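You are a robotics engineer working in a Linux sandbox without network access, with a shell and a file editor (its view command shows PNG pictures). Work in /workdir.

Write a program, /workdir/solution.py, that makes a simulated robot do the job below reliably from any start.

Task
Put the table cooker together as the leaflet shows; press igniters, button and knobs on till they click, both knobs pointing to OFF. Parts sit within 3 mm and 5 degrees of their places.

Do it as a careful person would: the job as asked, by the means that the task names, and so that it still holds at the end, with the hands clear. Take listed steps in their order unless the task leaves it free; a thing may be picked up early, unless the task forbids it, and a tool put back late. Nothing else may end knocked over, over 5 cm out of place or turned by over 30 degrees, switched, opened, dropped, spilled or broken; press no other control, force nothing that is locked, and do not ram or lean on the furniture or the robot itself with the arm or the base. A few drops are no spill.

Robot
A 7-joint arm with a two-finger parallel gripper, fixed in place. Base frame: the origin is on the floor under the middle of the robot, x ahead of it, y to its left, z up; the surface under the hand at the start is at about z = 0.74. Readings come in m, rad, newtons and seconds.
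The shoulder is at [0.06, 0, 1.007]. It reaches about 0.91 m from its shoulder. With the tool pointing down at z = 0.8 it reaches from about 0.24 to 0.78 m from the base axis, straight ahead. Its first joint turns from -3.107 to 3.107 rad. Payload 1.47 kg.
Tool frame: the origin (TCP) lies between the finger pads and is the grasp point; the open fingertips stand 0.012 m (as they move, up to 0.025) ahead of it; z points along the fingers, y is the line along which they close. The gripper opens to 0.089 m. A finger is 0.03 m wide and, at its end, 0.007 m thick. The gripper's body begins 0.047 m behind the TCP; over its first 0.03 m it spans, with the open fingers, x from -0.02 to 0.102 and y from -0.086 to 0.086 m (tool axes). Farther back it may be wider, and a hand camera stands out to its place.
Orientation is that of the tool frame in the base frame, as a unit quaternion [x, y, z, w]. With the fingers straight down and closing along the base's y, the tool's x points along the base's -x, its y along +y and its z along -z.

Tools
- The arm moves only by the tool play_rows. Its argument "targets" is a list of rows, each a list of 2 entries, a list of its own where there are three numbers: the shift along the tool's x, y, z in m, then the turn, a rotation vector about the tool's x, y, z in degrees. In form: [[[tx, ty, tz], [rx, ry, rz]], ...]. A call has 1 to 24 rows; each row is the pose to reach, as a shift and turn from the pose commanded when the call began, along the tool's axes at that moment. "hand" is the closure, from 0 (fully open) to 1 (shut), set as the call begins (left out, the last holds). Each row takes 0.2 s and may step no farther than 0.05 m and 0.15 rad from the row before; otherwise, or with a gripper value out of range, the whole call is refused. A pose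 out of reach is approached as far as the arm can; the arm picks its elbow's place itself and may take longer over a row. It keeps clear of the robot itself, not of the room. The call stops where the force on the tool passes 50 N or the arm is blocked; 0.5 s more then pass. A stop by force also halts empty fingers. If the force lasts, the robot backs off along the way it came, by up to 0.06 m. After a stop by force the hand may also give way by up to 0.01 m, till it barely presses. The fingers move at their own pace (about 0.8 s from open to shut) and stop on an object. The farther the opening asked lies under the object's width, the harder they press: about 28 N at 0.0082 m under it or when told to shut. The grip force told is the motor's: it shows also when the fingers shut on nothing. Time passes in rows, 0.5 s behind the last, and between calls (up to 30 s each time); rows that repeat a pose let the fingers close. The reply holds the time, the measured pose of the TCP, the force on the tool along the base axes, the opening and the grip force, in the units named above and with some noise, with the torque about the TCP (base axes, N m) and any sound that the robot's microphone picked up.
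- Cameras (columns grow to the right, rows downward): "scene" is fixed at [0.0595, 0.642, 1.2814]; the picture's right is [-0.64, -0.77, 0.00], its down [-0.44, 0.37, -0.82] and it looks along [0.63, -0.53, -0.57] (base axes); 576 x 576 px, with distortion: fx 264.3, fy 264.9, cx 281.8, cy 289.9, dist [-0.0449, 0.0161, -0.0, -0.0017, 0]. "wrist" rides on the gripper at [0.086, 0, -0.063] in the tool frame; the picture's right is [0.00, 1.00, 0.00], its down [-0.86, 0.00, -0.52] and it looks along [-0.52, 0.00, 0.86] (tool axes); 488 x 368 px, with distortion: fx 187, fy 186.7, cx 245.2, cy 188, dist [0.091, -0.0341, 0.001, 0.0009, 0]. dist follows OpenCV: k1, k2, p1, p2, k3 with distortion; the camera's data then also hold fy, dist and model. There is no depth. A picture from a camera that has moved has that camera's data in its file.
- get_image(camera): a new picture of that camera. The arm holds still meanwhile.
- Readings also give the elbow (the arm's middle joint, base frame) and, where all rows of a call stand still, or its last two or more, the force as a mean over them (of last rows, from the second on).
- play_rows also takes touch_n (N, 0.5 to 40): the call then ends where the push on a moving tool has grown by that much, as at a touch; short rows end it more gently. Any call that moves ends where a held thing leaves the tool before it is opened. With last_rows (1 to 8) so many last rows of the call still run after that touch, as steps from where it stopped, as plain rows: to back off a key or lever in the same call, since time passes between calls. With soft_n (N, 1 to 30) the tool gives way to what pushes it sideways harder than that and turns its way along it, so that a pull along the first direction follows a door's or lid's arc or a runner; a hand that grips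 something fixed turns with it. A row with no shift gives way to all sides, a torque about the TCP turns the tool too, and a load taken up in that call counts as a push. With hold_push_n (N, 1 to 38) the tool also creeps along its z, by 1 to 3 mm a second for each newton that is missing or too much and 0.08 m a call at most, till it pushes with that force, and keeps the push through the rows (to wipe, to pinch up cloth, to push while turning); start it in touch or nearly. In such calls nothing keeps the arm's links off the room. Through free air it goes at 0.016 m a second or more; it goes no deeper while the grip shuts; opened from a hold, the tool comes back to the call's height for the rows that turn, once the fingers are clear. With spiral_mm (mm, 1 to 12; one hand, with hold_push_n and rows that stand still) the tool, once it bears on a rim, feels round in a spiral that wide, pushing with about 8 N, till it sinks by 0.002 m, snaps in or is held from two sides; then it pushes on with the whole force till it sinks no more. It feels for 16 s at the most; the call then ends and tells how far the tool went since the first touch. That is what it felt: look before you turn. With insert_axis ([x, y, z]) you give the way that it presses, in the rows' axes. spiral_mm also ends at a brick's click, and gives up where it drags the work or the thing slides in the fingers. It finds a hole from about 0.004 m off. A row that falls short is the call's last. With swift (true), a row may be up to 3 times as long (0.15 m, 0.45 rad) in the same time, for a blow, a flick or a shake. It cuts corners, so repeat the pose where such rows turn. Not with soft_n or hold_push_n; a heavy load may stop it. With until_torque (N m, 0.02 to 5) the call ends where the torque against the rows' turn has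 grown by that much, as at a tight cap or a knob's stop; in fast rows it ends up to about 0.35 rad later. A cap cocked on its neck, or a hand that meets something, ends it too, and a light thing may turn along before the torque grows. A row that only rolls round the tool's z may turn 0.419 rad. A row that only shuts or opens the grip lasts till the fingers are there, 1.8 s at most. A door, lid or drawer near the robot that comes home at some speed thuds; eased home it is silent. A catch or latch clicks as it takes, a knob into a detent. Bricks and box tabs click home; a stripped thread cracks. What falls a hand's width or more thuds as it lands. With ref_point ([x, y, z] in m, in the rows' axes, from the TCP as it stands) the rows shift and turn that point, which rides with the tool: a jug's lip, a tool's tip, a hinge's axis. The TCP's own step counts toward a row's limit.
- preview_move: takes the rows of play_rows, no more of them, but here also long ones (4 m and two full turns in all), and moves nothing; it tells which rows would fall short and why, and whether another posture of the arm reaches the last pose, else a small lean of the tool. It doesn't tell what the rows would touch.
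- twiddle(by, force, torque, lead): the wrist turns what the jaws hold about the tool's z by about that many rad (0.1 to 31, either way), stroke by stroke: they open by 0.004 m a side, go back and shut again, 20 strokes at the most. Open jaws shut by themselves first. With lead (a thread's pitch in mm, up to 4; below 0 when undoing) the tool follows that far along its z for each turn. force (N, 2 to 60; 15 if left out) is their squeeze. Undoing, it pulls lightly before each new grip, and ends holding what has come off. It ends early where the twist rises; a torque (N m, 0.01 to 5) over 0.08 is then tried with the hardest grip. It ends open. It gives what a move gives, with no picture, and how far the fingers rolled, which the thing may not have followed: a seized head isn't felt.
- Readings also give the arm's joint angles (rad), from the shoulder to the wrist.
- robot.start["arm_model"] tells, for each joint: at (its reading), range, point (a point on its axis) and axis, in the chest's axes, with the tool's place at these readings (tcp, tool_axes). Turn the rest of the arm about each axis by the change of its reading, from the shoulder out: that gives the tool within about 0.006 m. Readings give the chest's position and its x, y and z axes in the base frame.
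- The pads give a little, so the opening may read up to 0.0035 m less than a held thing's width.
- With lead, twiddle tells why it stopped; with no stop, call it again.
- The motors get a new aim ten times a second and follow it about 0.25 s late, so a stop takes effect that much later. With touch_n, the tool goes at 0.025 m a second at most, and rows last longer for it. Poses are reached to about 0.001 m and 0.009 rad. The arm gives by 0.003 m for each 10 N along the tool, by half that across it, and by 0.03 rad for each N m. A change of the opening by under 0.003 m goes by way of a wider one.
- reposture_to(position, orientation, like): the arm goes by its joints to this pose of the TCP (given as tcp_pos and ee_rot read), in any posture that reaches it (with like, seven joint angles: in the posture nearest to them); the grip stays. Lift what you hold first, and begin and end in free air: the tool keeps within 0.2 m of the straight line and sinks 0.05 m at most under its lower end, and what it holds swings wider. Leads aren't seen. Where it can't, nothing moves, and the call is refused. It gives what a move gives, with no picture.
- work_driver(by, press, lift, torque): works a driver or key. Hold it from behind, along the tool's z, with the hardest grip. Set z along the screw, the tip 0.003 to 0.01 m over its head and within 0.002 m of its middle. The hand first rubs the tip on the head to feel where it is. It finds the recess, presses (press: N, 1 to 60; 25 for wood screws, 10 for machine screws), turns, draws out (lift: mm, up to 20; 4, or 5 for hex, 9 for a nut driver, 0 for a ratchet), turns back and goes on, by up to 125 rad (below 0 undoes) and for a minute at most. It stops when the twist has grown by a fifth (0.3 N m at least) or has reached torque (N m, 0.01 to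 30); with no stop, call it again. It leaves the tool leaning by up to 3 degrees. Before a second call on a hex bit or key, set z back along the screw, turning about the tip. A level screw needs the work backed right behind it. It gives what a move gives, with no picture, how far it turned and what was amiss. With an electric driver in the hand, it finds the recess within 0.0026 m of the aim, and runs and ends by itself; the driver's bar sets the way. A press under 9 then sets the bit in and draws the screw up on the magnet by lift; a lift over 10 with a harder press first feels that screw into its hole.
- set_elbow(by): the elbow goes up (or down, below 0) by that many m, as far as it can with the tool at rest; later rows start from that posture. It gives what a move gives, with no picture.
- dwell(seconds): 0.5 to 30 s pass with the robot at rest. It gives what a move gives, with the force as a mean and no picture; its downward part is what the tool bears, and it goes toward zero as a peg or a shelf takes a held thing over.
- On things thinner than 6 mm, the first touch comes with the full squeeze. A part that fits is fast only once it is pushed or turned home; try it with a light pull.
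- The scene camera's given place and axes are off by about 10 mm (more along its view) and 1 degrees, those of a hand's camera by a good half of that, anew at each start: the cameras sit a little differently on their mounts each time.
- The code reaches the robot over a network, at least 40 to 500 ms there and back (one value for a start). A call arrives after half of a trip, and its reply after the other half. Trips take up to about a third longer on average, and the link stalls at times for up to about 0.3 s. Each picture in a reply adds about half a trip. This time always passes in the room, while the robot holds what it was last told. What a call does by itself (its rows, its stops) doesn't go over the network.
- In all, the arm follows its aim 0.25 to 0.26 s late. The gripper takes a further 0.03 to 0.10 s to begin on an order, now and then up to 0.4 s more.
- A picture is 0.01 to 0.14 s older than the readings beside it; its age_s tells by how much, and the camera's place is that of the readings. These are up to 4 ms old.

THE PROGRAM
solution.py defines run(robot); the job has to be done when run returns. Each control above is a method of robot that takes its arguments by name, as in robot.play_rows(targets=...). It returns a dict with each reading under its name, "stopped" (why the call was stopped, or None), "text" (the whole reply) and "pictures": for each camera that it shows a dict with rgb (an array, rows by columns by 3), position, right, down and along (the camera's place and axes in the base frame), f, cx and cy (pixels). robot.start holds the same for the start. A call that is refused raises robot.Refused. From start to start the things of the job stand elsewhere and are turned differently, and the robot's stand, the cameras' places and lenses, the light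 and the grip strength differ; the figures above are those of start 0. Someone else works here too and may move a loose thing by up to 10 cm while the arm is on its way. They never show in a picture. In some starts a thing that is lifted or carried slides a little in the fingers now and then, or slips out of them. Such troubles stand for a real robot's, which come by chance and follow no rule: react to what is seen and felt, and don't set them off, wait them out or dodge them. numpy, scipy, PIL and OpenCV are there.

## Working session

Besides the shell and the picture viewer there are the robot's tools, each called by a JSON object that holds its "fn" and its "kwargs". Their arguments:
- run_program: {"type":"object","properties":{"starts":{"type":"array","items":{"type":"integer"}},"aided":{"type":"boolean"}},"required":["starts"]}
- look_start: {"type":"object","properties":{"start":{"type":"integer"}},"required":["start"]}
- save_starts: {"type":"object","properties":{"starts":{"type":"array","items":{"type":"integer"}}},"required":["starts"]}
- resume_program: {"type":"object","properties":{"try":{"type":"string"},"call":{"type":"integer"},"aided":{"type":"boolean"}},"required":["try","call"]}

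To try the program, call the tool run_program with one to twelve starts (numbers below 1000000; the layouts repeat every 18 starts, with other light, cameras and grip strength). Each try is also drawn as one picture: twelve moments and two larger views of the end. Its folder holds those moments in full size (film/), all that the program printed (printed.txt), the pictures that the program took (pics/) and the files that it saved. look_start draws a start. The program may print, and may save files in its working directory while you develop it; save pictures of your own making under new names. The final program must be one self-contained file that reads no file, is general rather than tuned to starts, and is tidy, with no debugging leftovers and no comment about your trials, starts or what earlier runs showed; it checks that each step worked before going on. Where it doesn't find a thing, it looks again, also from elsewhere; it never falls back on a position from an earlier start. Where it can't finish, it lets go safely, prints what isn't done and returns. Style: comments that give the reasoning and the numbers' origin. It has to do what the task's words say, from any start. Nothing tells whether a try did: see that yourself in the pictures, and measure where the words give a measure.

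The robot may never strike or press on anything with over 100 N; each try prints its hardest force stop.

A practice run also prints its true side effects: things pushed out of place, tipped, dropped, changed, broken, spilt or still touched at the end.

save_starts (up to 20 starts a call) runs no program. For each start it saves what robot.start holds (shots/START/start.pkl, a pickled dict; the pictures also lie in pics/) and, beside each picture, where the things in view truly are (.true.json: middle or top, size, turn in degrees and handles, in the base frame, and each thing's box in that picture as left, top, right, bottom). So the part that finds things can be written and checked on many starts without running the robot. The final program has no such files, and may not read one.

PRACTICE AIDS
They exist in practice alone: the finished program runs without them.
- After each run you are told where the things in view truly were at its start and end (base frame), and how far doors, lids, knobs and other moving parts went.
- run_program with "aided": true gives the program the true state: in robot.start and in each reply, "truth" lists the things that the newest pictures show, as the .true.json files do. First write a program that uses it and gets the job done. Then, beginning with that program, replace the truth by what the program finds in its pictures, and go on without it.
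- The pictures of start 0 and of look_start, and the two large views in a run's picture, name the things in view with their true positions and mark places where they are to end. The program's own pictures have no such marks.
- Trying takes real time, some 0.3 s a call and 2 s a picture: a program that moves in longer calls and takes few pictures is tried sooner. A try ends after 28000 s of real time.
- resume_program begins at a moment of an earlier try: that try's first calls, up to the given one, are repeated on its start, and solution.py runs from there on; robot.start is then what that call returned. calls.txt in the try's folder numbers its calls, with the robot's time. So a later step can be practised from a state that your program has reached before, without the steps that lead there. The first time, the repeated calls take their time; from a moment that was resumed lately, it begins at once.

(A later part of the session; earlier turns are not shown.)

```bash
cd /workdir/dev; cat src/a_geom.py src/d_arm.py
```

```text
"""Assembles the two-burner table cooker in the order of its leaflet.

The hand camera is first calibrated on the cooker's top plate.  Every part is
then found by matching the edges of a solid model of it to the pictures, gripped
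in a way that is checked against a model of the table, measured again in the
hand, fitted by touch and looked at in its place.

Lengths are in metres and angles in radians, except in the models, which are
written in millimetres.  The models' sizes were measured in calibrated close-ups.
"""
import itertools
from contextlib import suppress
from functools import cached_property, lru_cache

import cv2
import numpy as np
from scipy import ndimage
from scipy.optimize import least_squares
from scipy.spatial.transform import Rotation

MM = 1e-3
DEG = np.pi / 180
UP = np.array([0.0, 0.0, 1.0])


class Trouble(Exception):
    """A step didn't work; the text says what was seen or felt."""


# ----------------------------------------------------------------- geometry

def norm(v):
    return np.sqrt(np.einsum("...i,...i", v, v))


def unit(v):
    return v / (norm(v)[..., None] + 1e-12)


def wrap(angle, period=2 * np.pi):
    return (angle + period / 2) % period - period / 2


def turn(vector):
    return Rotation.from_rotvec(vector).as_matrix()


def turn_vector(R):
    return Rotation.from_matrix(R).as_rotvec()


def spin(angle):
    c, s = np.cos(angle), np.sin(angle)
    return np.array([[c, -s, 0], [s, c, 0], [0, 0, 1]])


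def level(angle):
    """The level unit vector(s) with this heading."""
    return np.stack([np.cos(angle), np.sin(angle), np.zeros_like(angle, float)], -1)


def heading(v):
    return np.arctan2(v[1], v[0])


def angle_between(a, b):
    return np.arctan2(norm(np.cross(a, b)), a @ b)


def align(a, b):
    """The shortest turn from direction a to direction b."""
    return turn(unit(np.cross(a, b)) * angle_between(a, b))


class Pose:
    def __init__(self, p=(0, 0, 0), R=np.eye(3)):
        self.p, self.R = np.array(p, float), R

    def __matmul__(self, other):
        return Pose(self(other.p), self.R @ other.R)

    def __call__(self, points):
        return points @ self.R.T + self.p

    def local(self, points):
        return (points - self.p) @ self.R

    def inverse(self):
        return Pose(-self.p @ self.R, self.R.T)

    def shifted(self, by):
        return Pose(self.p + by, self.R)

    def raised(self, by):
        return self.shifted(by * UP)

    def varied(self, x):
        """Shifted by x[:3] and turned about its own origin by x[3:6], in the parent's axes."""
        return Pose(self.p + x[:3], turn(x[3:6]) @ self.R)

    @property
    def axis(self):
        return self.R[:, 2]

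    @property
    def tilt(self):
        return angle_between(self.axis, UP)

    @property
    def lying(self):
        return self.tilt > 55 * DEG


# ------------------------------------------------------------------- solids

SKIN = 0.2 * MM  # rays may graze a solid this deeply, or its own edges would count as hidden


def slab(start, step, low, high):
    """The stretch of t over which start + t * step lies between low and high."""
    step = np.where(np.abs(step) < 1e-9, 1e-9, step)
    a, b = (low - start) / step, (high - start) / step
    return np.minimum(a, b), np.maximum(a, b)


def box_distance(excess):
    """Signed distance to a box, from how far a point lies beyond its faces along each axis."""
    return norm(np.maximum(excess, 0)) + np.minimum(excess.max(-1), 0)


class Tube:
    """An upright tube from radius r0 to r1 (a cylinder if r0 is 0)."""

    def __init__(self, r0, r1, z0, z1, at=(0, 0)):
        self.r0, self.r1, self.z0, self.z1 = (v * MM for v in (r0 or -r1, r1, z0, z1))
        self.at, self.top = np.array(at) * MM, self.z1

    def distance(self, X):
        r, z = norm(X[..., :2] - self.at), X[..., 2]
        return box_distance(np.stack([np.maximum(self.r0 - r, r - self.r1),
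                                      np.maximum(self.z0 - z, z - self.z1)], -1))

    def hides(self, X, eye):
        ray = eye - X
        t0, t1 = slab(X[:, 2], ray[:, 2], self.z0 + SKIN, self.z1 - SKIN)
        t0, t1 = np.maximum(t0, 0), np.minimum(t1, 1)
        start, step = X[:, :2] - self.at, ray[:, :2]
        closest = np.clip(-(start * step).sum(1) / ((step * step).sum(1) + 1e-12), t0, t1)
        r0, r1, least = (norm(start + step * t[:, None]) for t in (t0, t1, closest))
        return (t0 < t1) & (least < self.r1 - SKIN) & (np.maximum(r0, r1) > self.r0 + SKIN)

    def surface(self, gap):
        radii = {r for r in (self.r0, self.r1) if r > 0}
        points = np.vstack([circle(r, z, gap)[0] for r in radii for z in spread(self.z0, self.z1, gap)])
        return points + [*self.at, 0]


class Box:
    def __init__(self, x0, x1, y0, y1, z0, z1, R=np.eye(3)):
        corners = np.array([[x0, y0, z0], [x1, y1, z1]]) * MM
        self.low, self.high, self.R, self.top = corners.min(0), corners.max(0), R, corners[:, 2].max()

    def distance(self, X):
        X = X @ self.R
        return box_distance(np.maximum(self.low - X, X - self.high))

    def hides(self, X, eye):
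        t0, t1 = slab(X @ self.R, (eye - X) @ self.R, self.low + SKIN, self.high - SKIN)
        return np.maximum(t0.max(1), 0) < np.minimum(t1.min(1), 1)

    def surface(self, gap):
        grid = np.stack(np.meshgrid(*(spread(a, b, gap) for a, b in zip(self.low, self.high))), -1).reshape(-1, 3)
        return grid[((grid == self.low) | (grid == self.high)).any(1)] @ self.R.T


def spread(a, b, gap):
    return np.linspace(a, b, int(np.ceil(abs(b - a) / gap)) + 1)


def circle(r, z, gap):
    """Points on a level circle, and their tangents."""
    count = max(12, int(2 * np.pi * r / gap))
    a = np.arange(count) * 2 * np.pi / count
    return r * level(a) + z * UP, level(a + np.pi / 2)


def stroke(a, b, gap):
    """Points on a straight edge, and their tangents."""
    count = max(1, round(norm(b - a) / gap))
    t = (np.arange(count)[:, None] + 0.5) / count
    return a + t * (b - a), np.tile(unit(b - a), (count, 1))


def outline(corners, R=np.eye(3)):
    corners = np.array(corners, float) @ R.T
    return list(zip(corners[:-1], corners[1:]))


def plate(profile, half, R=np.eye(3)):
    """The edges on both faces of an upright plate with this (x, z) profile."""
    return [edge for y in (-half, half) for edge in outline([(x, y, z) for x, z in profile], R)]


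class Shape:
    """A union of solids, with the circles (r, z[, x, y]) and lines that show as edges in a picture."""

    def __init__(self, solids, circles=(), lines=(), gap=2.5):
        self.solids, self.circles, self.gap = solids, circles, gap * MM
        pieces = [(np.zeros((0, 3)), np.zeros((0, 3)))]
        for r, z, *at in circles:
            points, tangents = circle(r * MM, z * MM, self.gap)
            pieces.append((points + np.array([*(at or (0, 0)), 0]) * MM, tangents))
        pieces += [stroke(a * MM, b * MM, self.gap) for a, b in lines]
        self.points, self.tangents = (np.vstack(column) for column in zip(*pieces))

    def distance(self, X):
        return np.min([solid.distance(X) for solid in self.solids], 0)

    def hides(self, X, eye):
        return np.any([solid.hides(X, eye) for solid in self.solids], 0)

    @cached_property
    def surface(self):
        return np.vstack([solid.surface(5 * MM) for solid in self.solids])

    @cached_property
    def radius(self):
        return norm(self.surface[:, :2]).max()

    @cached_property
    def height(self):
        return self.surface[:, 2].max()

    @cached_property
    def bounds(self):
        return self.surface.min(0), self.surface.max(0)

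    def edges(self, eye):
        """The edge points seen from the eye, the flanks of tall cylinders included, and their tangents."""
        pieces = [(self.points, self.tangents)]
        for tube in self.solids:
            if isinstance(tube, Tube) and tube.z1 - tube.z0 > 5 * MM and tube.r1 > 4 * MM and not tube.at.any():
                half = np.arccos(tube.r1 / max(norm(eye[:2]), tube.r1))
                for foot in tube.r1 * level(heading(eye) + np.array([-half, half])):
                    pieces.append(stroke(foot + tube.z0 * UP, foot + tube.z1 * UP, self.gap))
        points, tangents = (np.vstack(column) for column in zip(*pieces))
        # An edge that points at the eye shrinks to nothing in the picture.
        keep = ~self.hides(points, eye) & (norm(np.cross(tangents, unit(eye - points))) > 0.35)
        return points[keep], tangents[keep]


class Body:
    """A shape at a pose."""

    def __init__(self, shape, pose):
        self.shape, self.pose = shape, pose

    def clearance(self, X, enough=0.03):
        """The least distance to these points, as far as it is under enough."""
        X, (low, high) = self.pose.local(X), self.shape.bounds
        X = X[((X > low - enough) & (X < high + enough)).all(1)]
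        return min(self.shape.distance(X).min(), enough) if len(X) else enough

    def heights(self, X):
        """The height of the body's top over each of these points, or 0 beside it; its tilt is left out."""
        X, z = self.pose.local(X * [1, 1, 0] + self.pose.p * UP), np.zeros(len(X))
        near = norm(X[:, :2]) < self.shape.radius + MM
        for solid in self.shape.solids if near.any() else ():
            under = solid.distance(X[near] * [1, 1, 0] + solid.top * UP) < 1e-6
            z[near] = np.maximum(z[near], under * (self.pose.p[2] + solid.top))
        return z

    def hides(self, X, eye):
        X, eye = self.pose.local(X), self.pose.local(eye)
        t0, t1 = slab(X, eye - X, *self.shape.bounds)
        hidden = np.maximum(t0.max(1), 0) < np.minimum(t1.min(1), 1)
        if hidden.any():
            hidden[hidden] = self.shape.hides(X[hidden], eye)
        return hidden


# ---------------------------------------------------------------------- arm

OPEN = 0.089
ROW_SHIFT, ROW_TURN = 0.04, 0.125  # a little under the limits of a row
ROLL_LIMIT = 2.95                 # of the last joint, 0.1 under its range


class Lost(Trouble):
    """The held part has left the fingers."""


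class NoWay(Trouble):
    """The arm can't get to a pose; nothing was touched."""


class Hopeless(Trouble):
    """Another go would not help."""


def hand_down(yaw, lean=(0, 0, 0)):
    """The tool pointing down with the camera on the side yaw, then leaned by a level turn vector."""
    return turn(lean) @ spin(yaw) @ np.diag([1.0, -1, -1])


def yaw_and_lean(R):
    lean = align(-UP, R[:, 2])
    return heading((lean.T @ R)[:, 0]), turn_vector(lean)


class Arm:
    """Moves the tool through poses in the base frame, and knows what the arm can reach."""

    def __init__(self, robot):
        self.robot, self.mount, self.clicked = robot, Mount(robot.start), False
        self.take(robot.start)
        model = robot.start["arm_model"]
        points, back = np.array(model["point"]), -np.array(model["tool_axes"][2])
        self.shoulder = np.array(robot.start["chest position"]) + points[0]
        wrist = points[5] - model["tcp"]
        self.hand_length, self.wrist_offset = wrist @ back, norm(np.cross(wrist, back))
        self.stretch = norm(points[3] - points[1]) + norm(points[5] - points[3])

    def take(self, reply):
        self.reply, self.pose, self.width = reply, reported_tool(reply), reply["width"]
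        self.clicked |= "snap" in str(reply.get("heard"))

    def raise_elbow(self):
        """The elbow drifts sideways over time, where it costs reach and comes nearer to the leaflet."""
        aside = (self.reply["elbow"] - self.shoulder) @ level(self.bearing(self.wrist(self.pose)[0]) + np.pi / 2)
        if abs(aside) > 0.07 and abs(self.roll(self.pose)) < 2.7:
            self.take(self.robot.set_elbow(by=0.3))

    def bearing(self, p):
        return heading(p - self.shoulder)

    def wrist(self, pose):
        """The point on the tool's axis where the wrist's crank sits, and the wrist joint at its other end."""
        crank = pose.p - self.hand_length * pose.axis
        return crank, crank + self.wrist_offset * unit(np.cross(pose.axis, np.cross(self.shoulder - crank, pose.axis)))

    def spare_reach(self, pose):
        """How much farther the arm could stretch or fold.  Folded, it keeps the tool's axis 0.18 m from the
        shoulder (given: 0.24 m from the base's axis), and the camera must stay clear of its first link."""
        near = min(norm((pose(point) - self.shoulder)[:2]) - room for point, room in
                   ((np.zeros(3), 0.175), (-self.hand_length * UP, 0.18), (np.array([0.1, 0, -0.07]), 0.12)))
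        return min(self.stretch - norm(self.wrist(pose)[1] - self.shoulder), near)

    def roll(self, pose):
        """The last joint's angle at this pose, with the elbow up."""
        crank, joint = self.wrist(pose)
        return -heading((crank - joint) @ pose.R)

    def links(self, pose):
        """Points along the wrist and the forearm; these are up to 0.055 m thick around them."""
        crank, joint = self.wrist(pose)
        corners = [pose.p - 0.16 * pose.axis, crank - 0.03 * pose.axis, joint, (joint + self.shoulder) / 2]
        return np.vstack([np.linspace(a, b, 5) for a, b in zip(corners[:-1], corners[1:])])

    def between(self, start, goal, roll, step=ROW_SHIFT):
        """Rows on the line from start to goal, turning the way round that keeps the last joint (at roll to
        begin with) within its range."""
        (yaw, lean), (goal_yaw, goal_lean) = yaw_and_lean(start.R), yaw_and_lean(goal.R)
        turned = wrap(goal_yaw - yaw)
        expected = wrap(self.bearing(goal.p) - self.bearing(start.p)) + roll - self.roll(goal)
        if abs(turned) > 0.3 or abs(self.roll(goal)) < 2.7:
            turned = expected + wrap(turned - expected)
        count = max(1, int(np.ceil(max(norm(goal.p - start.p) / step,
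                                       (abs(turned) + norm(goal_lean - lean)) / ROW_TURN))))
        # The lean goes round with the yaw, so that a level part in a leaning hand stays level.
        goal_lean = spin(-turned) @ goal_lean
        return [Pose(start.p + t * (goal.p - start.p),
                     spin(t * turned) @ hand_down(yaw, lean + t * (goal_lean - lean)))
                for t in np.arange(1, count + 1) / count]

    def rows_to(self, goal, step=ROW_SHIFT):
        return self.between(self.pose, goal, self.reply["joint angles"][6], step)

    def play(self, poses, **options):
        """One call.  Rows count from the commanded pose, which lies within a millimetre of the measured one."""
        rows = [[self.pose.local(pose.p).tolist(), (turn_vector(self.pose.R.T @ pose.R) / DEG).tolist()]
                for pose in poses]
        self.take(self.robot.play_rows(targets=rows, **options))
        stopped = self.reply["stopped"] or ""
        if "left the tool" in stopped:
            raise Lost("it slipped out of the fingers")
        return stopped

    def follow(self, poses, **options):
        """Plays a path through free air."""
        for first in range(0, len(poses), 24):
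            piece = poses[first:first + 24]
            stopped = self.play(piece, **options)
            if stopped:
                raise Trouble(f"the arm was stopped on its way ({stopped.split(';')[0]})")
            if norm(piece[-1].p - self.pose.p) > 8 * MM:
                raise NoWay("the arm fell short of its aim")

    def shift(self, by, step=ROW_SHIFT, **options):
        """A straight move without any turn: the wrist joints stick and jump when asked for tiny turns."""
        count = int(np.clip(np.ceil(norm(by) / step), 1, 24))
        return self.play([self.pose.shifted(by * (k + 1) / count) for k in range(count)], **options)

    def settle(self, p, tolerance=0.4 * MM):
        for _ in range(4):
            if norm(p - self.pose.p) < tolerance:
                break
            self.shift(p - self.pose.p)

    def set_hand(self, width):
        return self.play([self.pose], hand=closure(width))

    def look(self):
        return View(self.robot.get_image(camera="wrist")["pictures"]["wrist"], self.mount, self.reply)

    def look_scene(self):
        return View(self.robot.get_image(camera="scene")["pictures"]["scene"])


def closure(width):
    return float(np.clip(1 - width / OPEN, 0, 1))
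```

```bash
cd /workdir/dev; cat src/i_job.py
```

```text
# -------------------------------------------------------------------- the job

# Turn, forward lean and sideways lean (degrees) of the hand for the calibration's views.
CALIBRATION_VIEWS = (150, 0, 0), (90, 25, 0), (30, 0, 20), (-30, 30, 0), (-90, 0, -20), (-150, 0, 0)
# What the survey looks at (mm, cooker's frame); each view covers about 0.2 m all round.
SURVEY_SPOTS = (230, 350), (40, 330), (-130, 380), (-160, 190), (-160, 0), (-160, -190), (-130, -380), (40, -330), (230, -350)
ATTEMPTS = 8


class Job:
    def __init__(self, robot):
        self.robot, self.arm, self.table = robot, Arm(robot), Table()
        self.mover = Mover(self.arm, self.table)
        self.planner = Planner(self.mover)
        self.seats, self.hold_width = leaflet_steps(), None

    # ---- looking

    def find_cooker(self):
        """Finds the cooker and the leaflet, and calibrates the hand camera."""
        arm, table, start = self.arm, self.table, self.robot.start
        first = [View(start["pictures"]["scene"]), View(start["pictures"]["wrist"], arm.mount, start)]
        rough, score = spot_cooker(first, table.z + COOKER_HEIGHT)
        for bearing in np.array([0, 50, -50]) * DEG:
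            if score < 0.3:
                high = Pose(0.42 * level(bearing) + (table.z + 0.42) * UP, hand_down(bearing, -0.5 * level(bearing + np.pi / 2)))
                arm.follow(arm.rows_to(arm.pose.raised(high.p[2] - arm.pose.p[2])))
                arm.follow(arm.rows_to(high))
                first += [arm.look(), arm.look_scene()]
                rough, score = spot_cooker(first, table.z + COOKER_HEIGHT)
        if score < 0.3:
            raise Trouble("no cooker is to be seen")
        table.cooker = Body(COOKER, rough)
        side, views = -np.sign(arm.reply["joint angles"][6]) or 1, []
        for swing, pitch, sway in np.array(CALIBRATION_VIEWS) * DEG:
            yaw = arm.bearing(rough.p) + side * swing
            R = hand_down(yaw, sway * level(yaw) - pitch * level(yaw + np.pi / 2))
            with suppress(NoWay):
                self.mover.travel(Pose(rough.p - R @ (np.array([-0.08, 0, 0.225]) + arm.mount.camera.p), R))
                views.append(arm.look())
        table.cooker.pose = calibrate(arm.mount, views, rough)
        table.z = table.cooker.pose.p[2] - COOKER_HEIGHT
        first[1].update()
        leaflet = spot_leaflet(first + views, table.cooker.pose)
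        if leaflet:
            table.leaflet = Body(LEAFLET, leaflet)
            fit_leaflet(views, table)
        return views

    def survey(self, more_views=(), offset=(0, 0), missing=None):
        """Looks over the whole table and notes the boards and every loose part; a missing kind also if it has fallen."""
        table, cooker = self.table, self.table.cooker.pose
        spots = [cooker(np.array([x + offset[0], y + offset[1] * np.sign(y), -50]) * MM) for x, y in SURVEY_SPOTS]
        if norm(spots[-1] - self.arm.pose.p) < norm(spots[0] - self.arm.pose.p):
            spots.reverse()
        views = [view for view in (self.mover.look_at(spot, 0.25) for spot in spots) if view]
        if table.grey is None:
            table.grey = table_grey(views, table)
        if table.leaflet:
            fit_leaflet([*views, *more_views], table)
        table.boards = list(find_boards(views, table))
        table.parts = [part for part in table.parts if part.seat]
        area = cooker(grid(0.31, 0.56, 2.5 * MM) + [0.06, 0, -0.045])
        table.parts += sightings(self.wanted(), [*views, *more_views], table, area, table.screens())
        if missing:
            fallen = sightings([missing], views, table, area, table.screens(), 8, fallen=True)
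            table.parts += [part for part in fallen if not any(other.kind is missing and part.overlaps(other)
                                                               for other in table.parts)][:3]

    def wanted(self):
        return [kind for kind in KINDS if any(seat.kind is kind and not seat.part for seat in self.seats)]

    def search_around(self, point, span):
        """Takes a new look at the loose parts around a point, where something is not as it was."""
        table = self.table
        point = np.array([*point[:2], table.z + 0.015])
        views = self.mover.close_ups(point, 0.24)
        if views:
            table.parts = [part for part in table.parts if part.seat or np.abs(part.pose.p - point)[:2].max() > span - 0.01]
            table.parts += sightings(self.wanted(), views, table, point + grid(span, span, 2.5 * MM), table.screens(), 1)

    def search_fallen(self, kind, point, span):
        """Looks around a point for a part that may lie in any way.  Notes it and returns it, or None."""
        table = self.table
        point = np.array([*point[:2], table.heights(point[None], [table.cooker])[0] + 0.01])
        views = self.mover.close_ups(point, 0.13 + span + kind.shape.radius / 2)
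        area = point + grid(span, span, 1.5 * MM if span < 0.03 else 2.5 * MM)
        found = sightings([kind], views, table, area, table.screens(), 8, fallen=True) if views else []
        found = [part for part in found if not any(other.kind is kind and norm(other.middle - part.middle) < 8 * MM
                                                   for other in table.parts)]
        log("fallen", [(np.round(p.middle, 3).tolist(), round(p.pose.tilt / DEG), round(heading(p.pose.axis) / DEG), round(p.score, 2)) for p in found[:3]])
        if found and found[0].score > 0.33:
            found[0].inspected = span < 0.03
            table.parts.append(found[0])
            return found[0]
        return None

    def inspect(self, part):
        """Looks at a doubtful part closely; returns what is really there, or None."""
        self.table.parts.remove(part)
        return self.search_fallen(part.kind, part.middle, 0.018)

    def locate(self, seat):
        """A loose part for this seat.  If none is known, the table is surveyed again, from other places."""
        for offset in ((0, 0), (50, 40), (-30, -60), None):
            while loose := [part for part in self.table.parts if part.kind is seat.kind and not part.seat]:
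                part = max(loose, key=lambda part: min(part.score, 0.5) - 0.1 * norm(part.pose.p - self.seat_pose(seat).p))
                if part.inspected or part.score > 0.45 and part.kind is not IGNITER:
                    return part
                self.inspect(part)
            if offset:
                print(f"No loose {seat.kind.name} is known; looking over the table again.")
                self.survey(offset=offset, missing=seat.kind)
        raise Hopeless(f"no loose {seat.kind.name} is to be found")

    def still_there(self, part, view):
        """False if the view shows the part's place well, and no such part on it."""
        match, seen = edge_scores(part.shape, part.pose, view, grid(3 * MM, 3 * MM, MM).reshape(-1, 3), self.table.screens(part))
        near = norm(part.pose.p - view.camera.p) < (0.2 if part.kind is IGNITER else 0.27)
        return not (near and seen.mean() > 0.6 and (match / (seen + 0.05)).max() < 0.14)

    def seat_pose(self, seat):
        return self.table.cooker.pose @ seat.pose

    def follow_cooker(self, view):
        """Notes where the cooker now stands; it is loose, and may have been pushed.  Returns how it has moved."""
        table, before = self.table, self.table.cooker.pose
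        screens = [part for part in table.parts if part.seat or part is self.mover.held]
        pose, shares = fit_pose(COOKER, before, [view], np.array(FLAT) / 8, (3, 2, 1.5), screens)
        log("cooker", np.round(before.local(pose.p) / MM, 1), np.round(shares, 2))
        if shares[0, 0] < 0.4:
            self.arm.shift(0.12 * UP)
            views = [self.arm.look()]
            rough = spot_cooker([*views, self.arm.look_scene()], before.p[2])[0]
            fits = [fit_pose(COOKER, best_match(COOKER, start, views, grid(0.024, 0.024, 1.5 * MM), turns_about(UP, 6, 1.5))[0],
                             views, FLAT, (3, 2, 1.5)) for start in (before, rough)]
            pose, shares = max(fits, key=lambda fit: fit[1][0, 0])
            if shares[0, 0] < 0.4:
                raise Trouble("the cooker is not to be made out")
        if norm(pose.p - before.p) < 1.3 * MM and angle_between(pose.R[:, 0], before.R[:, 0]) < 0.6 * DEG:
            return Pose()
        table.cooker.pose, moved = pose, pose @ before.inverse()
        for part in table.parts:
            if part.seat:
                part.pose = moved @ part.pose
        return moved

    # ---- handling

    def hover(self, part, grip):
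        """Goes over the part with the fingers ready and measures its pose from there.  Returns whether
        the grip still suits: a knob, for one, may turn out to point the other way."""
        tool, table = part.pose @ grip.tool, self.table
        self.mover.travel(tool.shifted(HOVER * rising(tool)), hand=closure(grip.opening(APPROACH_GAP)))
        view, screens = self.arm.look(), table.screens(part)
        gone = [other for other in table.parts if not other.seat and not self.still_there(other, view)]
        table.parts = [other for other in table.parts if other not in gone]
        for other in gone:
            if other.score > 0.45 or other is part:
                self.search_around(other.pose.p, 0.125)
                raise Trouble(f"the {other.kind.name} was no longer where it had been seen")
        if seen_edges(part.shape, part.pose, view, screens)[2] < 0.4:
            return True
        start = best_match(part.shape, part.pose, [view], grid(4 * MM, 4 * MM, 0.8 * MM), screens=screens)[0]
        seen = fit_part(part.kind, part.pose, [view] + part.views[:2], table, screens)
        if norm(start.p - part.pose.p) > 2.5 * MM:
            seen = max(seen, fit_part(part.kind, start, [view], table, screens), key=lambda fit: fit.score)
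        log("hover", np.round((seen.pose.p - part.pose.p) / MM, 1), round(seen.pose.tilt / DEG), round(part.score, 2), round(seen.score, 2), len(seen.views))
        if seen.score < PLAUSIBLE:
            if not self.inspect(part):
                self.search_around(part.pose.p, 0.125)
            raise Trouble("from close by it didn't look as before")
        before, part.pose, part.views = part.pose, seen.pose, seen.views
        return norm(seen.pose.p - before.p) < 3 * MM and norm(turn_vector(seen.pose.R @ before.R.T)) < 8 * DEG

    def pick(self, part, grip):
        arm, tool = self.arm, part.pose @ grip.tool
        way = rising(tool)
        arm.follow(arm.rows_to(tool.shifted(0.03 * way), 0.015))
        arm.settle(tool.p + 0.03 * way, MM)
        touched = arm.shift(tool.p - arm.pose.p, 4 * MM, touch_n=6)
        if not touched:
            arm.settle(tool.p, 0.7 * MM)
        if norm(tool.p - arm.pose.p) > 2.5 * MM:
            log("short by", np.round((tool.p - arm.pose.p) / MM, 1), touched)
            arm.shift(HOVER * way)
            if touched:
                self.search_around(part.pose.p, 0.125)
            raise Trouble("the fingers met something on their way down" if touched else "the arm fell short of it")
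        arm.set_hand(0)
        log("grip", round(arm.width / MM, 1), round(grip.width / MM, 1), np.round(tool.local(arm.pose.p) / MM, 1), arm.reply["ft_force"])
        if abs(arm.width + MM - grip.width) > 3.5 * MM:
            found, part.inspected, part.score = arm.width, False, 0.4
            arm.set_hand(max(grip.opening(APPROACH_GAP), found + 0.006))
            arm.shift(HOVER * way)
            self.search_around(part.pose.p, 0.125)
            raise Trouble(f"the fingers closed to {found / MM:.0f} mm instead of {grip.width / MM:.0f} mm")
        # The pads centre the part between them; along them it stays where it stood.
        off = arm.pose.local(part.pose(grip.spot)) - grip.part(grip.spot)
        self.mover.held, self.mover.grip = part, grip.slid(np.array([off[0], 0, off[2], 0, 0, 0]))
        self.hold_width = arm.width
        arm.shift(0.015 * way, 5 * MM)
        arm.shift((HOVER - 0.015) * UP, 0.02)

    def measure_grip(self, view):
        """Measures how the part sits in the fingers: it can slide along the pads and turn about their
        line.  Returns whether it has done so."""
        part, grip, tool = self.mover.held, self.mover.grip, view.tool
        if abs(self.arm.width - self.hold_width) > 4 * MM:
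            raise Lost("the fingers have closed on less than they held")
        slides = grid(8 * MM, 6 * MM, MM).reshape(-1, 3)[:, [0, 2, 1]] + 2 * MM * UP
        starts = []
        for pivot in spread(-20 * DEG, 20 * DEG, 4 * DEG):
            match, seen = edge_scores(part.shape, tool @ grip.slid(np.array([0, 0, 0, 0, pivot, 0])).part, view,
                                      slides @ tool.R.T, count=160)
            scores = match / np.maximum(seen, 0.4) - 8 * norm(slides) - 0.2 * abs(pivot)
            starts.append((scores.max(), np.array([*slides[scores.argmax()], 0, pivot, 0])))
        fits = []
        for start in (np.zeros(6), max(starts, key=lambda start: start[0])[1]):
            x, shares = fit_edges(part.shape, [view], lambda x, view: (tool @ grip.slid(start + x).part, view.camera),
                                  [0.002, 0.0005, 0.001, 0.02, 0.05, 0.02], (3, 2, 1.5, 1))
            x += start
            # One view tells depth poorly, so a large slide has to fit clearly better than none.
            fits.append((shares[0, 0] - 10 * norm(x[:3]) - 0.3 * abs(x[4]), x))
        merit, x = max(fits, key=lambda fit: fit[0])
        log("in hand", np.round([f[0] for f in fits], 2), np.round(x[:3] / MM, 1), np.round(x[3:] / DEG, 1))
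        if merit < 0.2:
            raise Trouble("it is not to be made out in the fingers")
        self.mover.grip = grip.slid(x)
        part.pose = tool @ self.mover.grip.part
        if part.kind is KNOB and mark_contrast(part.pose, [view]) < -0.2:
            raise Trouble("its mark is at the other end")
        return norm(x[:3]) > 2.5 * MM or norm(x[3:]) > 4 * DEG

    def carry(self, plan, lift):
        """Takes the held part over its goal, till it has come there without sliding; returns the view."""
        mover = self.mover
        for _ in range(4):
            mover.travel((plan.goal @ mover.grip.tool).raised(lift))
            view = self.arm.look()
            if not self.measure_grip(view):
                return view
            tool = plan.goal @ mover.grip.tool
            if mover.room(tool.raised(plan.drop + 2 * MM), self.arm.width, [mover.held]) < 0 or not mover.reaches(tool, 0):
                break
        raise Trouble("it has slid in the fingers")

    def lower(self, tool, height):
        """Lowers the tool till it touches, at most to this height over the pose; returns its height over it."""
        self.arm.shift((tool.p[2] + height - self.arm.pose.p[2]) * UP, 1.5 * MM, touch_n=3)
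        return self.arm.pose.p[2] - tool.p[2]

    def insert(self, seat, plan):
        """One try at setting the held part into its seat; returns whether it is in."""
        arm = self.arm
        plan.goal = self.follow_cooker(self.carry(plan, seat.entry + 0.022)) @ plan.goal
        tool, depth = plan.goal @ self.mover.grip.tool, plan.drop or -2 * MM
        if norm((tool.p - arm.pose.p)[:2]) > 0.01:
            return False
        over = tool.raised(seat.entry + 5 * MM)
        arm.follow(arm.rows_to(over, 0.01))
        arm.settle(over.p)
        log("over", np.round((arm.pose.p - over.p) / MM, 1), np.round(turn_vector(arm.pose.R @ tool.R.T) / DEG, 1))
        arm.clicked = False
        height = self.lower(tool, depth)
        log("touch", round(height / MM, 1), "drop", round(plan.drop / MM, 1), arm.clicked)
        if not arm.clicked and max(seat.entry - 2.5 * MM, plan.drop + 1.8 * MM) < height < seat.entry + 4 * MM:
            arm.play([arm.pose] * 4, hold_push_n=12, spiral_mm=4, insert_axis=(-UP @ arm.pose.R).tolist())
            height = arm.pose.p[2] - tool.p[2]
            log("spiral", np.round((arm.pose.p - tool.p) / MM, 1), arm.clicked, arm.reply["stopped"][:60] if arm.reply["stopped"] else None)
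        if seat.clicks and not arm.clicked and height < seat.entry - 2 * MM:
            arm.shift(-(height + 6 * MM) * UP, MM, touch_n=20)
            log("push", np.round((arm.pose.p - tool.p) / MM, 1), arm.clicked, arm.reply["ft_force"])
            self.ease_off()
        elif not seat.clicks and plan.drop + 1.5 * MM < height < seat.entry - 2 * MM:
            height = self.lower(tool, depth)
        if arm.clicked or not seat.clicks and height < seat.entry - 1.5 * MM:
            return True
        # A light pull: a part that has snapped on unheard holds against it.
        pulled = arm.shift(0.02 * UP, 2 * MM, touch_n=5)
        log("pull", pulled)
        return bool(pulled) and seat.clicks and arm.pose.p[2] - tool.p[2] < 4 * MM

    def ease_off(self):
        """Takes back what the arm has given (3 mm for 10 N), or it would spring down as the fingers open."""
        for _ in range(3):
            push = self.arm.reply["ft_force"][2]
            if push > 4:
                self.arm.shift((push - 2) * 0.3 * MM * UP)

    def release(self):
        part, grip, arm = self.mover.held, self.mover.grip, self.arm
        part.pose, part.views, part.inspected, part.score = arm.pose @ grip.part, [], False, 0.4
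        arm.set_hand(grip.opening(RELEASE_GAP))
        self.mover.held = None
        arm.shift(0.015 * UP, 5 * MM)
        arm.shift((HOVER - 0.015) * UP, 0.02)

    def set_down(self, plan):
        """Puts the held part on a free place."""
        tool = plan.goal @ self.mover.grip.tool
        self.mover.travel(tool.raised(0.025))
        log("set down", round(self.lower(tool, plan.drop - 3 * MM) / MM, 1), plan.drop)
        self.release()

    def in_place(self, seat, views):
        """Whether the views show the part in its seat.  Seen at a slant, a part that sits too high seems shifted."""
        kind, goal, screens = seat.kind, seat.part.pose, self.table.screens(seat.part)
        start = best_match(kind.shape, goal, views, grid(8 * MM, 8 * MM, MM), screens=screens)[0]
        sway = min(0.05, 2 * MM / kind.foot) if kind is not IGNITER else 0.01
        fits = [fit_pose(kind.shape, pose, views, [0.002, 0.002, 0.0002, sway, sway, 0.1 if kind.period else 1e-5],
                         (2, 1.5, 1), screens) for pose in (goal, start)]
        pose, shares = fits[0] if fits[0][1][:, 0].mean() > fits[1][1][:, 0].mean() - 0.1 else fits[1]
        off, turned = norm(pose.p - goal.p), norm(turn_vector(pose.R @ goal.R.T))
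        log("seated", np.round(goal.local(pose.p) / MM, 1), np.round(turn_vector(pose.R @ goal.R.T) / DEG, 1), np.round([f[1][:, 0].mean() for f in fits], 2), round(mark_contrast(pose, views), 2) if kind is KNOB else "")
        return (shares[:, 0].mean() > 0.25 and off < 3 * MM and turned < 4.5 * DEG
                and (kind is not KNOB or mark_contrast(pose, views) > 0))

    def check(self, seat, view):
        """Looks at a fitted part, in doubt from more sides.  One that doesn't sit counts as loose again."""
        part = seat.part
        if self.in_place(seat, [view]) or self.in_place(seat, self.mover.close_ups(part.middle, 0.16) or [view]):
            return
        if seat.clicks:
            raise Hopeless("it has clicked on, but doesn't look right")
        seat.part = part.seat = None
        self.inspect(part)
        raise Trouble("it doesn't sit in its place")

    def fit(self, seat, tried):
        """One go at a seat: either the part goes in, or it is brought to where it can be gripped for that."""
        part = self.locate(seat)
        for _ in range(3):
            plan, direct = self.planner.plan_move(part, seat, tried)
            tool = part.pose @ plan.grip.tool
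            log(seat.name, "direct" if direct else "halt", "R", round(norm(part.pose.p[:2]), 2), "tilt", round(part.pose.tilt / DEG), "lean", round(angle_between(tool.axis, -UP) / DEG), round(angle_between((plan.goal @ plan.grip.tool).axis, -UP) / DEG), "roll", round(self.arm.roll(tool), 1), round(self.arm.roll(plan.goal @ plan.grip.tool), 1), np.round(plan.goal.p, 3))
            tried.append(tool)
            if self.hover(part, plan.grip):
                break
            tried.pop()
        else:
            raise Trouble("each look showed it differently")
        self.pick(part, plan.grip)
        if not direct:
            self.carry(plan, 0.04)
            self.set_down(plan)
            tried.clear()
        elif any(self.insert(seat, plan) for _ in range(3)):
            self.release()
            seat.part, part.seat, part.pose = part, seat, plan.goal
            self.check(seat, self.arm.look())
        else:
            raise Trouble("it didn't go into its place")

    def free_hand(self, lost=False):
        """After a step that went wrong: looks for a part that has slipped out, or puts away what is still held."""
        part, mover = self.mover.held, self.mover
        if part and not lost:
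            try:
                plan = self.planner.plan_put_away(part, mover.grip)
                if not plan:
                    raise NoWay("there is no free place for it")
                return self.set_down(plan)
            except Lost:
                pass
        if part:
            point = (self.arm.pose @ mover.grip.part).p
            log("lost at", np.round(point, 3), self.arm.width)
            mover.held = None
            self.table.parts.remove(part)
            self.arm.shift(0.03 * UP, hand=0)
            self.search_fallen(part.kind, point, 0.09)

    def assemble(self, seat):
        tried = []
        for _ in range(ATTEMPTS):
            try:
                self.fit(seat, tried)
            except Hopeless:
                raise
            except Trouble as trouble:
                print(f"{seat.name}: {trouble}")
                self.free_hand(isinstance(trouble, Lost))
            if seat.part:
                return
        raise Hopeless(f"{ATTEMPTS} attempts at the {seat.name} have failed")

    def withdraw(self):
        """Leaves the hand empty and well above everything."""
        with suppress(Trouble):
            if self.mover.held:
                self.arm.shift(-0.25 * UP, 0.01, touch_n=3)
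                self.release()
        with suppress(Trouble):
            self.arm.shift(max(self.table.z + 0.25 - self.arm.pose.p[2], 0) * UP, 0.02)


def log(*words):
    print("  ", *words)


def run(robot):
    job = Job(robot)
    try:
        job.survey(job.find_cooker())
        for seat in job.seats:
            job.assemble(seat)
    except (Trouble, robot.Refused) as trouble:
        print(f"Stopping: {trouble}")
    job.withdraw()
    open_seats = [seat.name for seat in job.seats if not seat.part]
    print(f"Not done: {', '.join(open_seats)}." if open_seats else "The cooker is assembled.")
```

```bash
cd /workdir/dev; cat src/e_table.py src/h_grips.py
```

```text
# ------------------------------------------------------------------ the table

@lru_cache(maxsize=None)
def hand_points(millimetres):
    """Points on the hand at this opening: close together on the fingers, farther apart behind them."""
    shape = gripper_shape(millimetres * MM)
    return np.vstack([solid.surface((5 if solid.high[2] > -0.01 else 12) * MM) for solid in shape.solids])


class Part(Body):
    """A part where it was last seen, with the views that show it there and how well they do."""

    def __init__(self, kind, pose, views=(), score=0.0):
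        super().__init__(kind.shape, pose)
        self.kind, self.views, self.score, self.seat, self.inspected = kind, list(views), score, None, False

    @property
    def middle(self):
        return self.pose(self.shape.height / 2 * UP)

    def overlaps(self, other):
        """Two sightings that run well into each other can't both be true."""
        if other.shape.radius < self.shape.radius:
            return other.overlaps(self)
        if self.shape.radius > 0.04:
            return other.clearance(self.pose(self.kind.face)) < 0 or norm(other.pose.p - self.pose.p) < 0.08
        spine = self.pose(np.outer([0.1, 0.5, 0.9], self.shape.height * UP))
        return other.clearance(spine) < 0.7 * self.shape.radius or norm(other.pose.p - self.pose.p) < 0.015


class Table:
    """What is known to stand on the table."""

    def __init__(self):
        self.z, self.cooker, self.leaflet, self.boards, self.parts = TABLE_Z, None, None, [], []
        self.grey = None  # the bare table's colour in this light

    @property
    def fixtures(self):
        return [body for body in (self.cooker, self.leaflet) if body]

    def screens(self, *skip):
        """What may hide a part."""
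        return [body for body in self.fixtures + self.parts if body not in skip]

    def clearance(self, points, skip=()):
        """The least distance from the points to anything here, as far as it is under 0.03."""
        room = min(points[:, 2].min() - self.z, self.leaflet.clearance(points) if self.leaflet else 0.03)
        low = points[points[:, 2] < self.z + 0.125]  # all else stays under the top of a fitted pan support
        if len(low):
            middle, size = (low.min(0) + low.max(0)) / 2, norm(np.ptp(low, axis=0)) / 2 + 0.03
            for body in [self.cooker, *self.boards, *self.parts]:
                if body not in skip and norm(body.pose.p - middle) < size + body.shape.radius + 0.02:
                    room = min(room, body.clearance(low, max(room, MM)))
        return room

    def resting(self, points, foot):
        """Origins and axes of things with this foot that stand under the points: flat on the table or on
        a board, or tilted with one side on a board's edge."""
        z, axes = np.full(len(points), self.z), np.tile(UP, (len(points), 1))
        for board in self.boards:
            local = board.pose.local(points) * [1, 1, 0]
            outward = (local - np.clip(local, *board.shape.bounds)) @ board.pose.R.T
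            gap = norm(outward)
            tilt = np.arctan2(BOARD_HEIGHT, gap + foot) * ((gap > 0) & (gap < foot))
            z += np.where(gap == 0, BOARD_HEIGHT, foot * np.sin(tilt))
            axes += unit(outward) * np.tan(tilt)[:, None]
        return np.column_stack([points[:, :2], z]), unit(axes)

    def heights(self, points, bodies):
        """The height of what lies under each point: the table, a board or one of these bodies."""
        return np.max([np.full(len(points), self.z)]
                      + [body.heights(points) for body in self.boards + bodies if body is not self.leaflet], 0)

    def likeness(self, shades, colour, light=LIGHT):
        """How well these shades agree with a colour, from 0 to 1, in the light of this range that suits best."""
        off = shades - self.grey - colour[0]
        off[..., 0] -= np.clip(off[..., 0], *light)
        return np.exp(-0.5 * ((off / colour[1]) ** 2).sum(-1))

    def light(self, shades):
        """The range of the light in which these shades of the table or a board were seen."""
        off = shades[:, None] - self.grey - GROUNDS
        ground = off[norm(off[..., 1:]) < 0.12, 0]
        return np.clip(np.percentile(ground, (35, 65)), *LIGHT) if len(ground) > 4 else LIGHT


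class Mover:
    """Takes the hand, and what it holds, from place to place without touching anything."""

    def __init__(self, arm, table):
        self.arm, self.table = arm, table
        self.held, self.grip = None, None  # the part in the hand, and how it is held

    def room(self, pose, width, skip=()):
        """The least gap between the arm at this pose and the things on the table."""
        links = self.arm.links(pose)
        return min([self.table.clearance(pose(hand_points(round(width / MM))), skip)]
                   + [body.clearance(links, 0.1) - 0.06 for body in self.table.fixtures])

    def free_room(self, pose):
        room = self.room(pose, self.arm.width, [self.held])
        if self.held:
            room = min(room, self.table.clearance((pose @ self.grip.part)(self.held.shape.surface), [self.held]))
        return room

    def reaches(self, pose, spare=0.012):
        return self.arm.spare_reach(pose) > spare and abs(self.arm.roll(pose)) < ROLL_LIMIT

    def route(self, goal):
        """The lowest clear way to the goal: straight, over the top, or by way of the cooker's middle."""
        start = self.arm.pose
        ends = self.free_room(start), self.free_room(goal)
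        low = min(start.p[2], goal.p[2])
        for z, detour in itertools.product(low + np.array([0, 0.03, 0.06, 0.09, 0.13, 0.18, 0.25]), (False, True)):
            corners = [pose.shifted(max(z - pose.p[2], 0) * UP) for pose in (start, goal)]
            if detour:
                middle = np.array([*self.table.cooker.pose.p[:2], max(z, self.table.z + 0.15)])
                halfway = self.arm.between(*corners, self.arm.roll(start))
                corners.insert(1, Pose(middle, halfway[len(halfway) // 2].R))
            path, roll = [start], self.arm.reply["joint angles"][6]
            for corner in [*corners, goal]:
                if norm(corner.p - path[-1].p) > MM or corner is goal:
                    # The arm lags by a quarter of a second: a repeated row keeps it from cutting the corner.
                    path += self.arm.between(path[-1], corner, roll) + [corner] * (corner is not goal)
                    roll += wrap(self.arm.roll(corner) - roll)

            def clear(pose):
                near_end = min(room - MM + 0.3 * norm(pose.p - end.p) for room, end in zip(ends, (start, goal)))
                return self.free_room(pose) > min(0.015, near_end)

            least = min(0, self.arm.spare_reach(start) - 2 * MM)
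            if all(self.arm.spare_reach(pose) > least for pose in path) and all(map(clear, path[1:])):
                return path[1:]
        raise NoWay("there is no clear way for the arm")

    def travel(self, goal, **options):
        self.arm.raise_elbow()
        self.arm.follow(self.route(goal), **options)

    def viewpoints(self, target, distance, slant, side):
        """Poses from which the hand camera sees the target past the fingers, the best first.  The line of
        sight should slant so much from the vertical, with the camera turned by side from straight outward."""
        camera, bearing, options = self.arm.mount.camera.p, self.arm.bearing(target), []
        for swing, lean, inward in itertools.product(np.array([0, 30, -30, 60, -60, 90, -90, 120, -120]) * DEG,
                                                     np.array([0, 15, 30, 45, 58]) * DEG,
                                                     np.array([5, 18, 31]) * DEG):
            # The picture spans from 13 degrees outside the tool's axis to the fingertips, 45 degrees inside.
            R = hand_down(bearing + swing, -lean * level(bearing + swing + np.pi / 2))
            pose = Pose(target - R @ (distance * np.array([-np.sin(inward), 0, np.cos(inward)]) + camera), R)
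            cost = abs(abs(lean - inward) - slant) + 0.2 * lean + 0.3 * abs(inward - 25 * DEG)
            options.append((cost + (0.4 if side else 0.15) * abs(swing - side), pose))
        for _, pose in sorted(options, key=lambda option: option[0]):
            if self.reaches(pose) and self.free_room(pose) > 0.02 and self.in_sight(target, pose):
                yield pose

    def in_sight(self, target, pose):
        return not any(body.hides(target[None], pose(self.arm.mount.camera.p))[0] for body in self.table.fixtures)

    def look_at(self, target, distance, slant=0.0, side=0.0):
        """A picture of the target from about this distance, or None if the arm can't take one."""
        for farther in (0, 0.05, 0.1):
            for pose in itertools.islice(self.viewpoints(target, distance + farther, slant, side), 3):
                with suppress(NoWay):
                    self.travel(pose)
                    return self.arm.look()
        return None

    def close_ups(self, target, distance):
        """Pictures of the target from both sides, which tell its height, and from above."""
        ways = np.array([(30, 60), (10, 0), (30, -60)]) * DEG
        return [view for view in (self.look_at(target, distance, *way) for way in ways) if view]


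# ------------------------------------------------------------- choosing a grip

HALF_FINGER, LEAST_PAD = 0.015, 2.5 * MM      # a spot lies at least so far within the pads
APPROACH_GAP, RELEASE_GAP = 5.5 * MM, 3 * MM  # between each open pad and the part
HOVER = 0.055                                 # from here the camera sees the part in the middle of its picture
TIGHT, ROOMY = 1.1 * MM, 4 * MM               # the hand is placed to about 1 mm
HALT_DROPS = 0, 1.5 * MM                      # a part that falls no farther stays upright
LEANS = np.array([0, 10, -10, 20, -20, 30, -30, 40, -40, 48, -48, 56, -56, 64, -64]) * DEG


class Grip:
    """The tool's pose on a part (tool, in the part's frame), with the spot that the pads close on.
    The grips of one family differ only by a turn that leaves the part looking the same."""

    def __init__(self, tool, spot, width, cost=0.0, family=None):
        self.tool, self.spot, self.width, self.cost, self.family = tool, spot, width, cost, family or self
        self.part = tool.inverse()

    def opening(self, gap):
        return min(self.width + 2 * gap, OPEN)

    def slid(self, x):
        """This grip after the part has shifted by x[:3] and turned about the spot by x[3:], in tool axes."""
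        spot = Pose(self.part(self.spot))
        return Grip((spot.varied(x) @ spot.inverse() @ self.part).inverse(), self.spot, self.width)


def pad_depth(lean, aside, depth):
    """How far behind the fingers' end a spot lies that is by aside off their middle, toward their lower
    corner, and by depth over that corner."""
    return (depth - (HALF_FINGER - aside) * abs(np.sin(lean))) / np.cos(lean)


def pinch_pose(spot, closing, lean, aside, on_pad, width):
    """The tool that closes on the spot along the heading closing, leaned about that line."""
    R = hand_down(closing + np.pi / 2, lean * level(closing + np.pi))
    return Pose(spot - R @ [aside * np.sign(lean), 0, fingertip(width) - on_pad], R)


def standing_grips(part):
    for pinch, lean in itertools.product(part.kind.pinches, LEANS):
        aside = min(0.02 * abs(np.sin(lean)), 9 * MM)
        for closing, (rank, depth), flip in itertools.product(pinch.headings, enumerate(pinch.depths),
                                                              (0, np.pi) if pinch.spot[:2].any() else (0,)):
            spot, on_pad = spin(closing) @ pinch.spot, pad_depth(lean, aside, depth)
            if on_pad >= LEAST_PAD:
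                family = pinch, lean, depth, flip, closing if part.kind is KNOB else 0
                yield Grip(pinch_pose(spot, closing + flip, lean, aside, on_pad, pinch.width), spot, pinch.width,
                           pinch.cost + 1.2 * abs(lean) + 0.1 * rank, family)


def lying_grips(part):
    """Grips across a round part that lies on its side, with the fingers' corners at least 1.3 mm over the ground."""
    pinch, along = part.kind.pinches[0], heading(part.pose.axis)
    for lean, side, aside, back in itertools.product(LEANS, SIDES, np.array([-8, 0, 8, 12.3]) * MM, (1.5, 4, 7)):
        spot, on_pad = (pinch.spot[2] - back * MM) * UP, min(pad_depth(lean, aside, pinch.width / 2 - 1.3 * MM), 7 * MM)
        if on_pad >= LEAST_PAD and (lean or not aside):
            tool = pinch_pose(part.pose(spot), along + side * np.pi / 2, lean, aside, on_pad, pinch.width)
            yield Grip(part.pose.inverse() @ tool, spot, pinch.width, 0.5 * abs(lean) + 20 * abs(aside) - 0.08 * back + 0.6)


def rising(tool):
    """The way up that keeps a part between the pads."""
    return unit(UP - tool.R[:, 1] * tool.R[2, 1])


class Plan:
    """A grip and where it takes the part: to goal, or by drop over it if the fingers have no room there."""

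    def __init__(self, grip, goal, drop):
        self.grip, self.goal, self.drop = grip, goal, drop


class Planner:
    def __init__(self, mover):
        self.mover, self.arm, self.table = mover, mover.arm, mover.table

    def posture_cost(self, tool):
        """The camera is best kept off the robot's side, where the last joint runs out."""
        lean = angle_between(tool.axis, -UP)
        if lean > 66 * DEG or not (self.mover.reaches(tool) and self.mover.reaches(tool.raised(HOVER))):
            return np.inf
        roll, spare = abs(self.arm.roll(tool)), self.arm.spare_reach(tool)
        return 0.04 * roll + 0.7 * max(roll - 2.2, 0) + 0.2 * lean + 12 * max(0.03 - spare, 0)

    def least_room(self, tool, widths, part):
        room = np.inf
        for width in widths:
            room = min(room, self.mover.room(tool, width, [part])) if room >= TIGHT else room
        return room

    def pick_cost(self, part, grip):
        """What the lack of room costs, around the hand at the part and on its way down, and the lack of sight."""
        tool, opening = part.pose @ grip.tool, grip.opening(APPROACH_GAP)
        room = self.least_room(tool, (opening, grip.width), part)
        if room < TIGHT:
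            return np.inf
        fingers = tool(hand_points(round(opening / MM)))
        if any(part.clearance(fingers + height * rising(tool)) < TIGHT for height in (0, 0.006)):
            return np.inf
        for height, needed in ((0.008, TIGHT), (0.025, ROOMY), (HOVER, 2 * ROOMY)):
            if self.mover.room(tool.shifted(height * rising(tool)), opening, [part]) < needed:
                return np.inf
        blind = not self.mover.in_sight(part.pose.p + 5 * MM * UP, tool.shifted(HOVER * rising(tool)))
        return 0.1 * max(ROOMY - room, 0) / MM + 0.4 * blind

    def best_place(self, part, grip, goals, drops):
        """The cost of the best of the goals for this grip, the tool's pose there and the least drop that
        leaves the fingers room."""
        widths, best, compared = (grip.opening(RELEASE_GAP), grip.width), (np.inf, None, 0), 0
        tools = [goal @ grip.tool for goal in goals]
        for posture, tool in sorted(zip(map(self.posture_cost, tools), tools), key=lambda option: option[0]):
            if posture >= best[0] - 0.03 or compared > 6:
                break
            if (self.least_room(tool.raised(drops[-1]), widths, part) >= TIGHT
                    and self.mover.room(tool.raised(HOVER), widths[0], [part]) > 2 * ROOMY):
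                rooms = ((self.least_room(tool.raised(drop), widths, part), drop) for drop in drops)
                room, drop = next(option for option in rooms if option[0] >= TIGHT)
                cost, compared = posture + 0.05 * (drop + max(ROOMY - room, 0)) / MM, compared + 1
                if cost < best[0]:
                    best = cost, tool, drop
        return best

    def plan(self, part, goals, drops, avoid=()):
        """The cheapest grip that takes the part to one of the goals, or None.  Grips like those to avoid
        cost more.  The search ends where no further grip can do clearly better."""
        options = []
        for grip in lying_grips(part) if part.pose.lying else standing_grips(part):
            tool = part.pose @ grip.tool
            tried = sum(angle_between(tool.R[:, 0], other.R[:, 0]) < 20 * DEG for other in avoid)
            options.append((grip.cost + self.posture_cost(tool) + 0.5 * tried, grip))
        places, best = {}, (np.inf, None)
        for cost, grip in sorted(options, key=lambda option: option[0]):
            least = min([place[0] for place in places.values()], default=0)
            if cost + (least if best[1] else 0) >= best[0] - 0.05:
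                break
            if cost + places.get(grip.family, [0])[0] < best[0]:
                cost += self.pick_cost(part, grip)
                if cost < best[0]:
                    if grip.family not in places:
                        places[grip.family] = self.best_place(part, grip, goals, drops)
                    more, tool, drop = places[grip.family]
                    if cost + more < best[0]:
                        best = cost + more, Plan(grip, tool @ grip.part, drop)
        return best[1]

    def plan_seat(self, part, seat, avoid=()):
        goals = [self.table.cooker.pose @ Pose(seat.pose.p, spin(yaw)) for yaw in seat.yaws]
        # A part that is let go early must already be 3 mm deep in its hole.
        drops = [0] if seat.clicks else spread(0, min(seat.entry - 3 * MM, 8 * MM), MM)
        return self.plan(part, goals, drops, avoid)

    def free_spots(self, part, count):
        """Flat, empty places on the boards or beside the cooker, within easy reach."""
        points = self.table.cooker.pose(grid(0.15, 0.42, 0.02).reshape(-1, 3) - [0.02, 0, COOKER_HEIGHT])
        origins, axes = self.table.resting(points, part.shape.radius + 0.015)
        rims = np.min([self.table.resting(points + 0.03 * level(a), MM)[0][:, 2] for a in QUARTERS], 0)
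        spots = []
        for origin in origins[(axes[:, 2] > 0.9999) & (rims > origins[:, 2] - MM)]:
            room = min(body.clearance(origin[None] + 0.01 * UP, 0.2) for body in self.table.screens(part))
            if room > part.shape.radius + 0.012:
                spots.append((abs(norm((origin - self.arm.shoulder)[:2]) - 0.45) - 2 * min(room, 0.11), origin))
        chosen = []
        for _, origin in sorted(spots, key=lambda spot: spot[0]):
            if len(chosen) < count and all(norm(origin - other) > 0.05 for other in chosen):
                chosen.append(origin)
        return chosen

    def ledges(self, part):
        """Places along the sides of the cooker's top, where the corner of a leaning finger can hang over."""
        spots = [self.table.cooker.pose(np.array([x, side * (0.164 - part.kind.foot), 0]))
                 for x in (-0.08, -0.05) for side in SIDES]
        return [spot for spot in spots if self.table.clearance(spot[None] + 0.025 * UP, [part]) > 0.02]

    def standing_goals(self, spots):
        return [Pose(spot, spin(yaw) @ self.table.cooker.pose.R) for spot in spots for yaw in ALL_ROUND[::2]]

    def lying_goals(self, part, spots):
        """With its top toward the robot, a hand that leans outward can take a lying part and stand it up."""
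        level_now = align(part.pose.axis, level(heading(part.pose.axis))) @ part.pose.R
        return [Pose(spot + part.kind.foot * UP, spin(self.arm.bearing(spot) + yaw - heading(-part.pose.axis)) @ level_now)
                for spot in spots for yaw in np.array([0, 40, -40]) * DEG]

    def plan_halt(self, part, avoid=()):
        """A move to a free place from where the part can be gripped better: stood up if that can be done."""
        spots, lying = self.free_spots(part, 4), part.pose.lying
        plan = self.plan(part, self.standing_goals(spots + (self.ledges(part) if lying else [])), HALT_DROPS, avoid)
        return self.plan(part, self.lying_goals(part, spots), HALT_DROPS, avoid) if lying and not plan else plan

    def plan_move(self, part, seat, avoid):
        """The next move for a part, and whether that takes it to its seat.  Where the leaflet leaves no
        room at all, the hand may brush the outer 12 or 24 mm of the light sheet, which then slides a little."""
        leaflet = self.table.leaflet
        for half in (210, 198, 186) if leaflet and leaflet.clearance(part.middle[None], 0.1) < 0.1 else (210,):
            if leaflet:
                leaflet.shape = leaflet_shape(half)
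            direct = self.plan_seat(part, seat, avoid)
            if plan := direct or self.plan_halt(part, avoid):
                return plan, bool(direct)
        raise Hopeless(f"there is no room to grip the {part.kind.name}")

    def plan_put_away(self, part, grip):
        """A free place for a part that is held in this way, or None."""
        spots = self.free_spots(part, 6)
        goals = self.lying_goals(part, spots) if part.pose.lying else self.standing_goals(spots)
        _, tool, drop = self.best_place(part, grip, goals, spread(0, 6 * MM, 2 * MM))
        return tool and Plan(grip, tool @ grip.part, drop)
```

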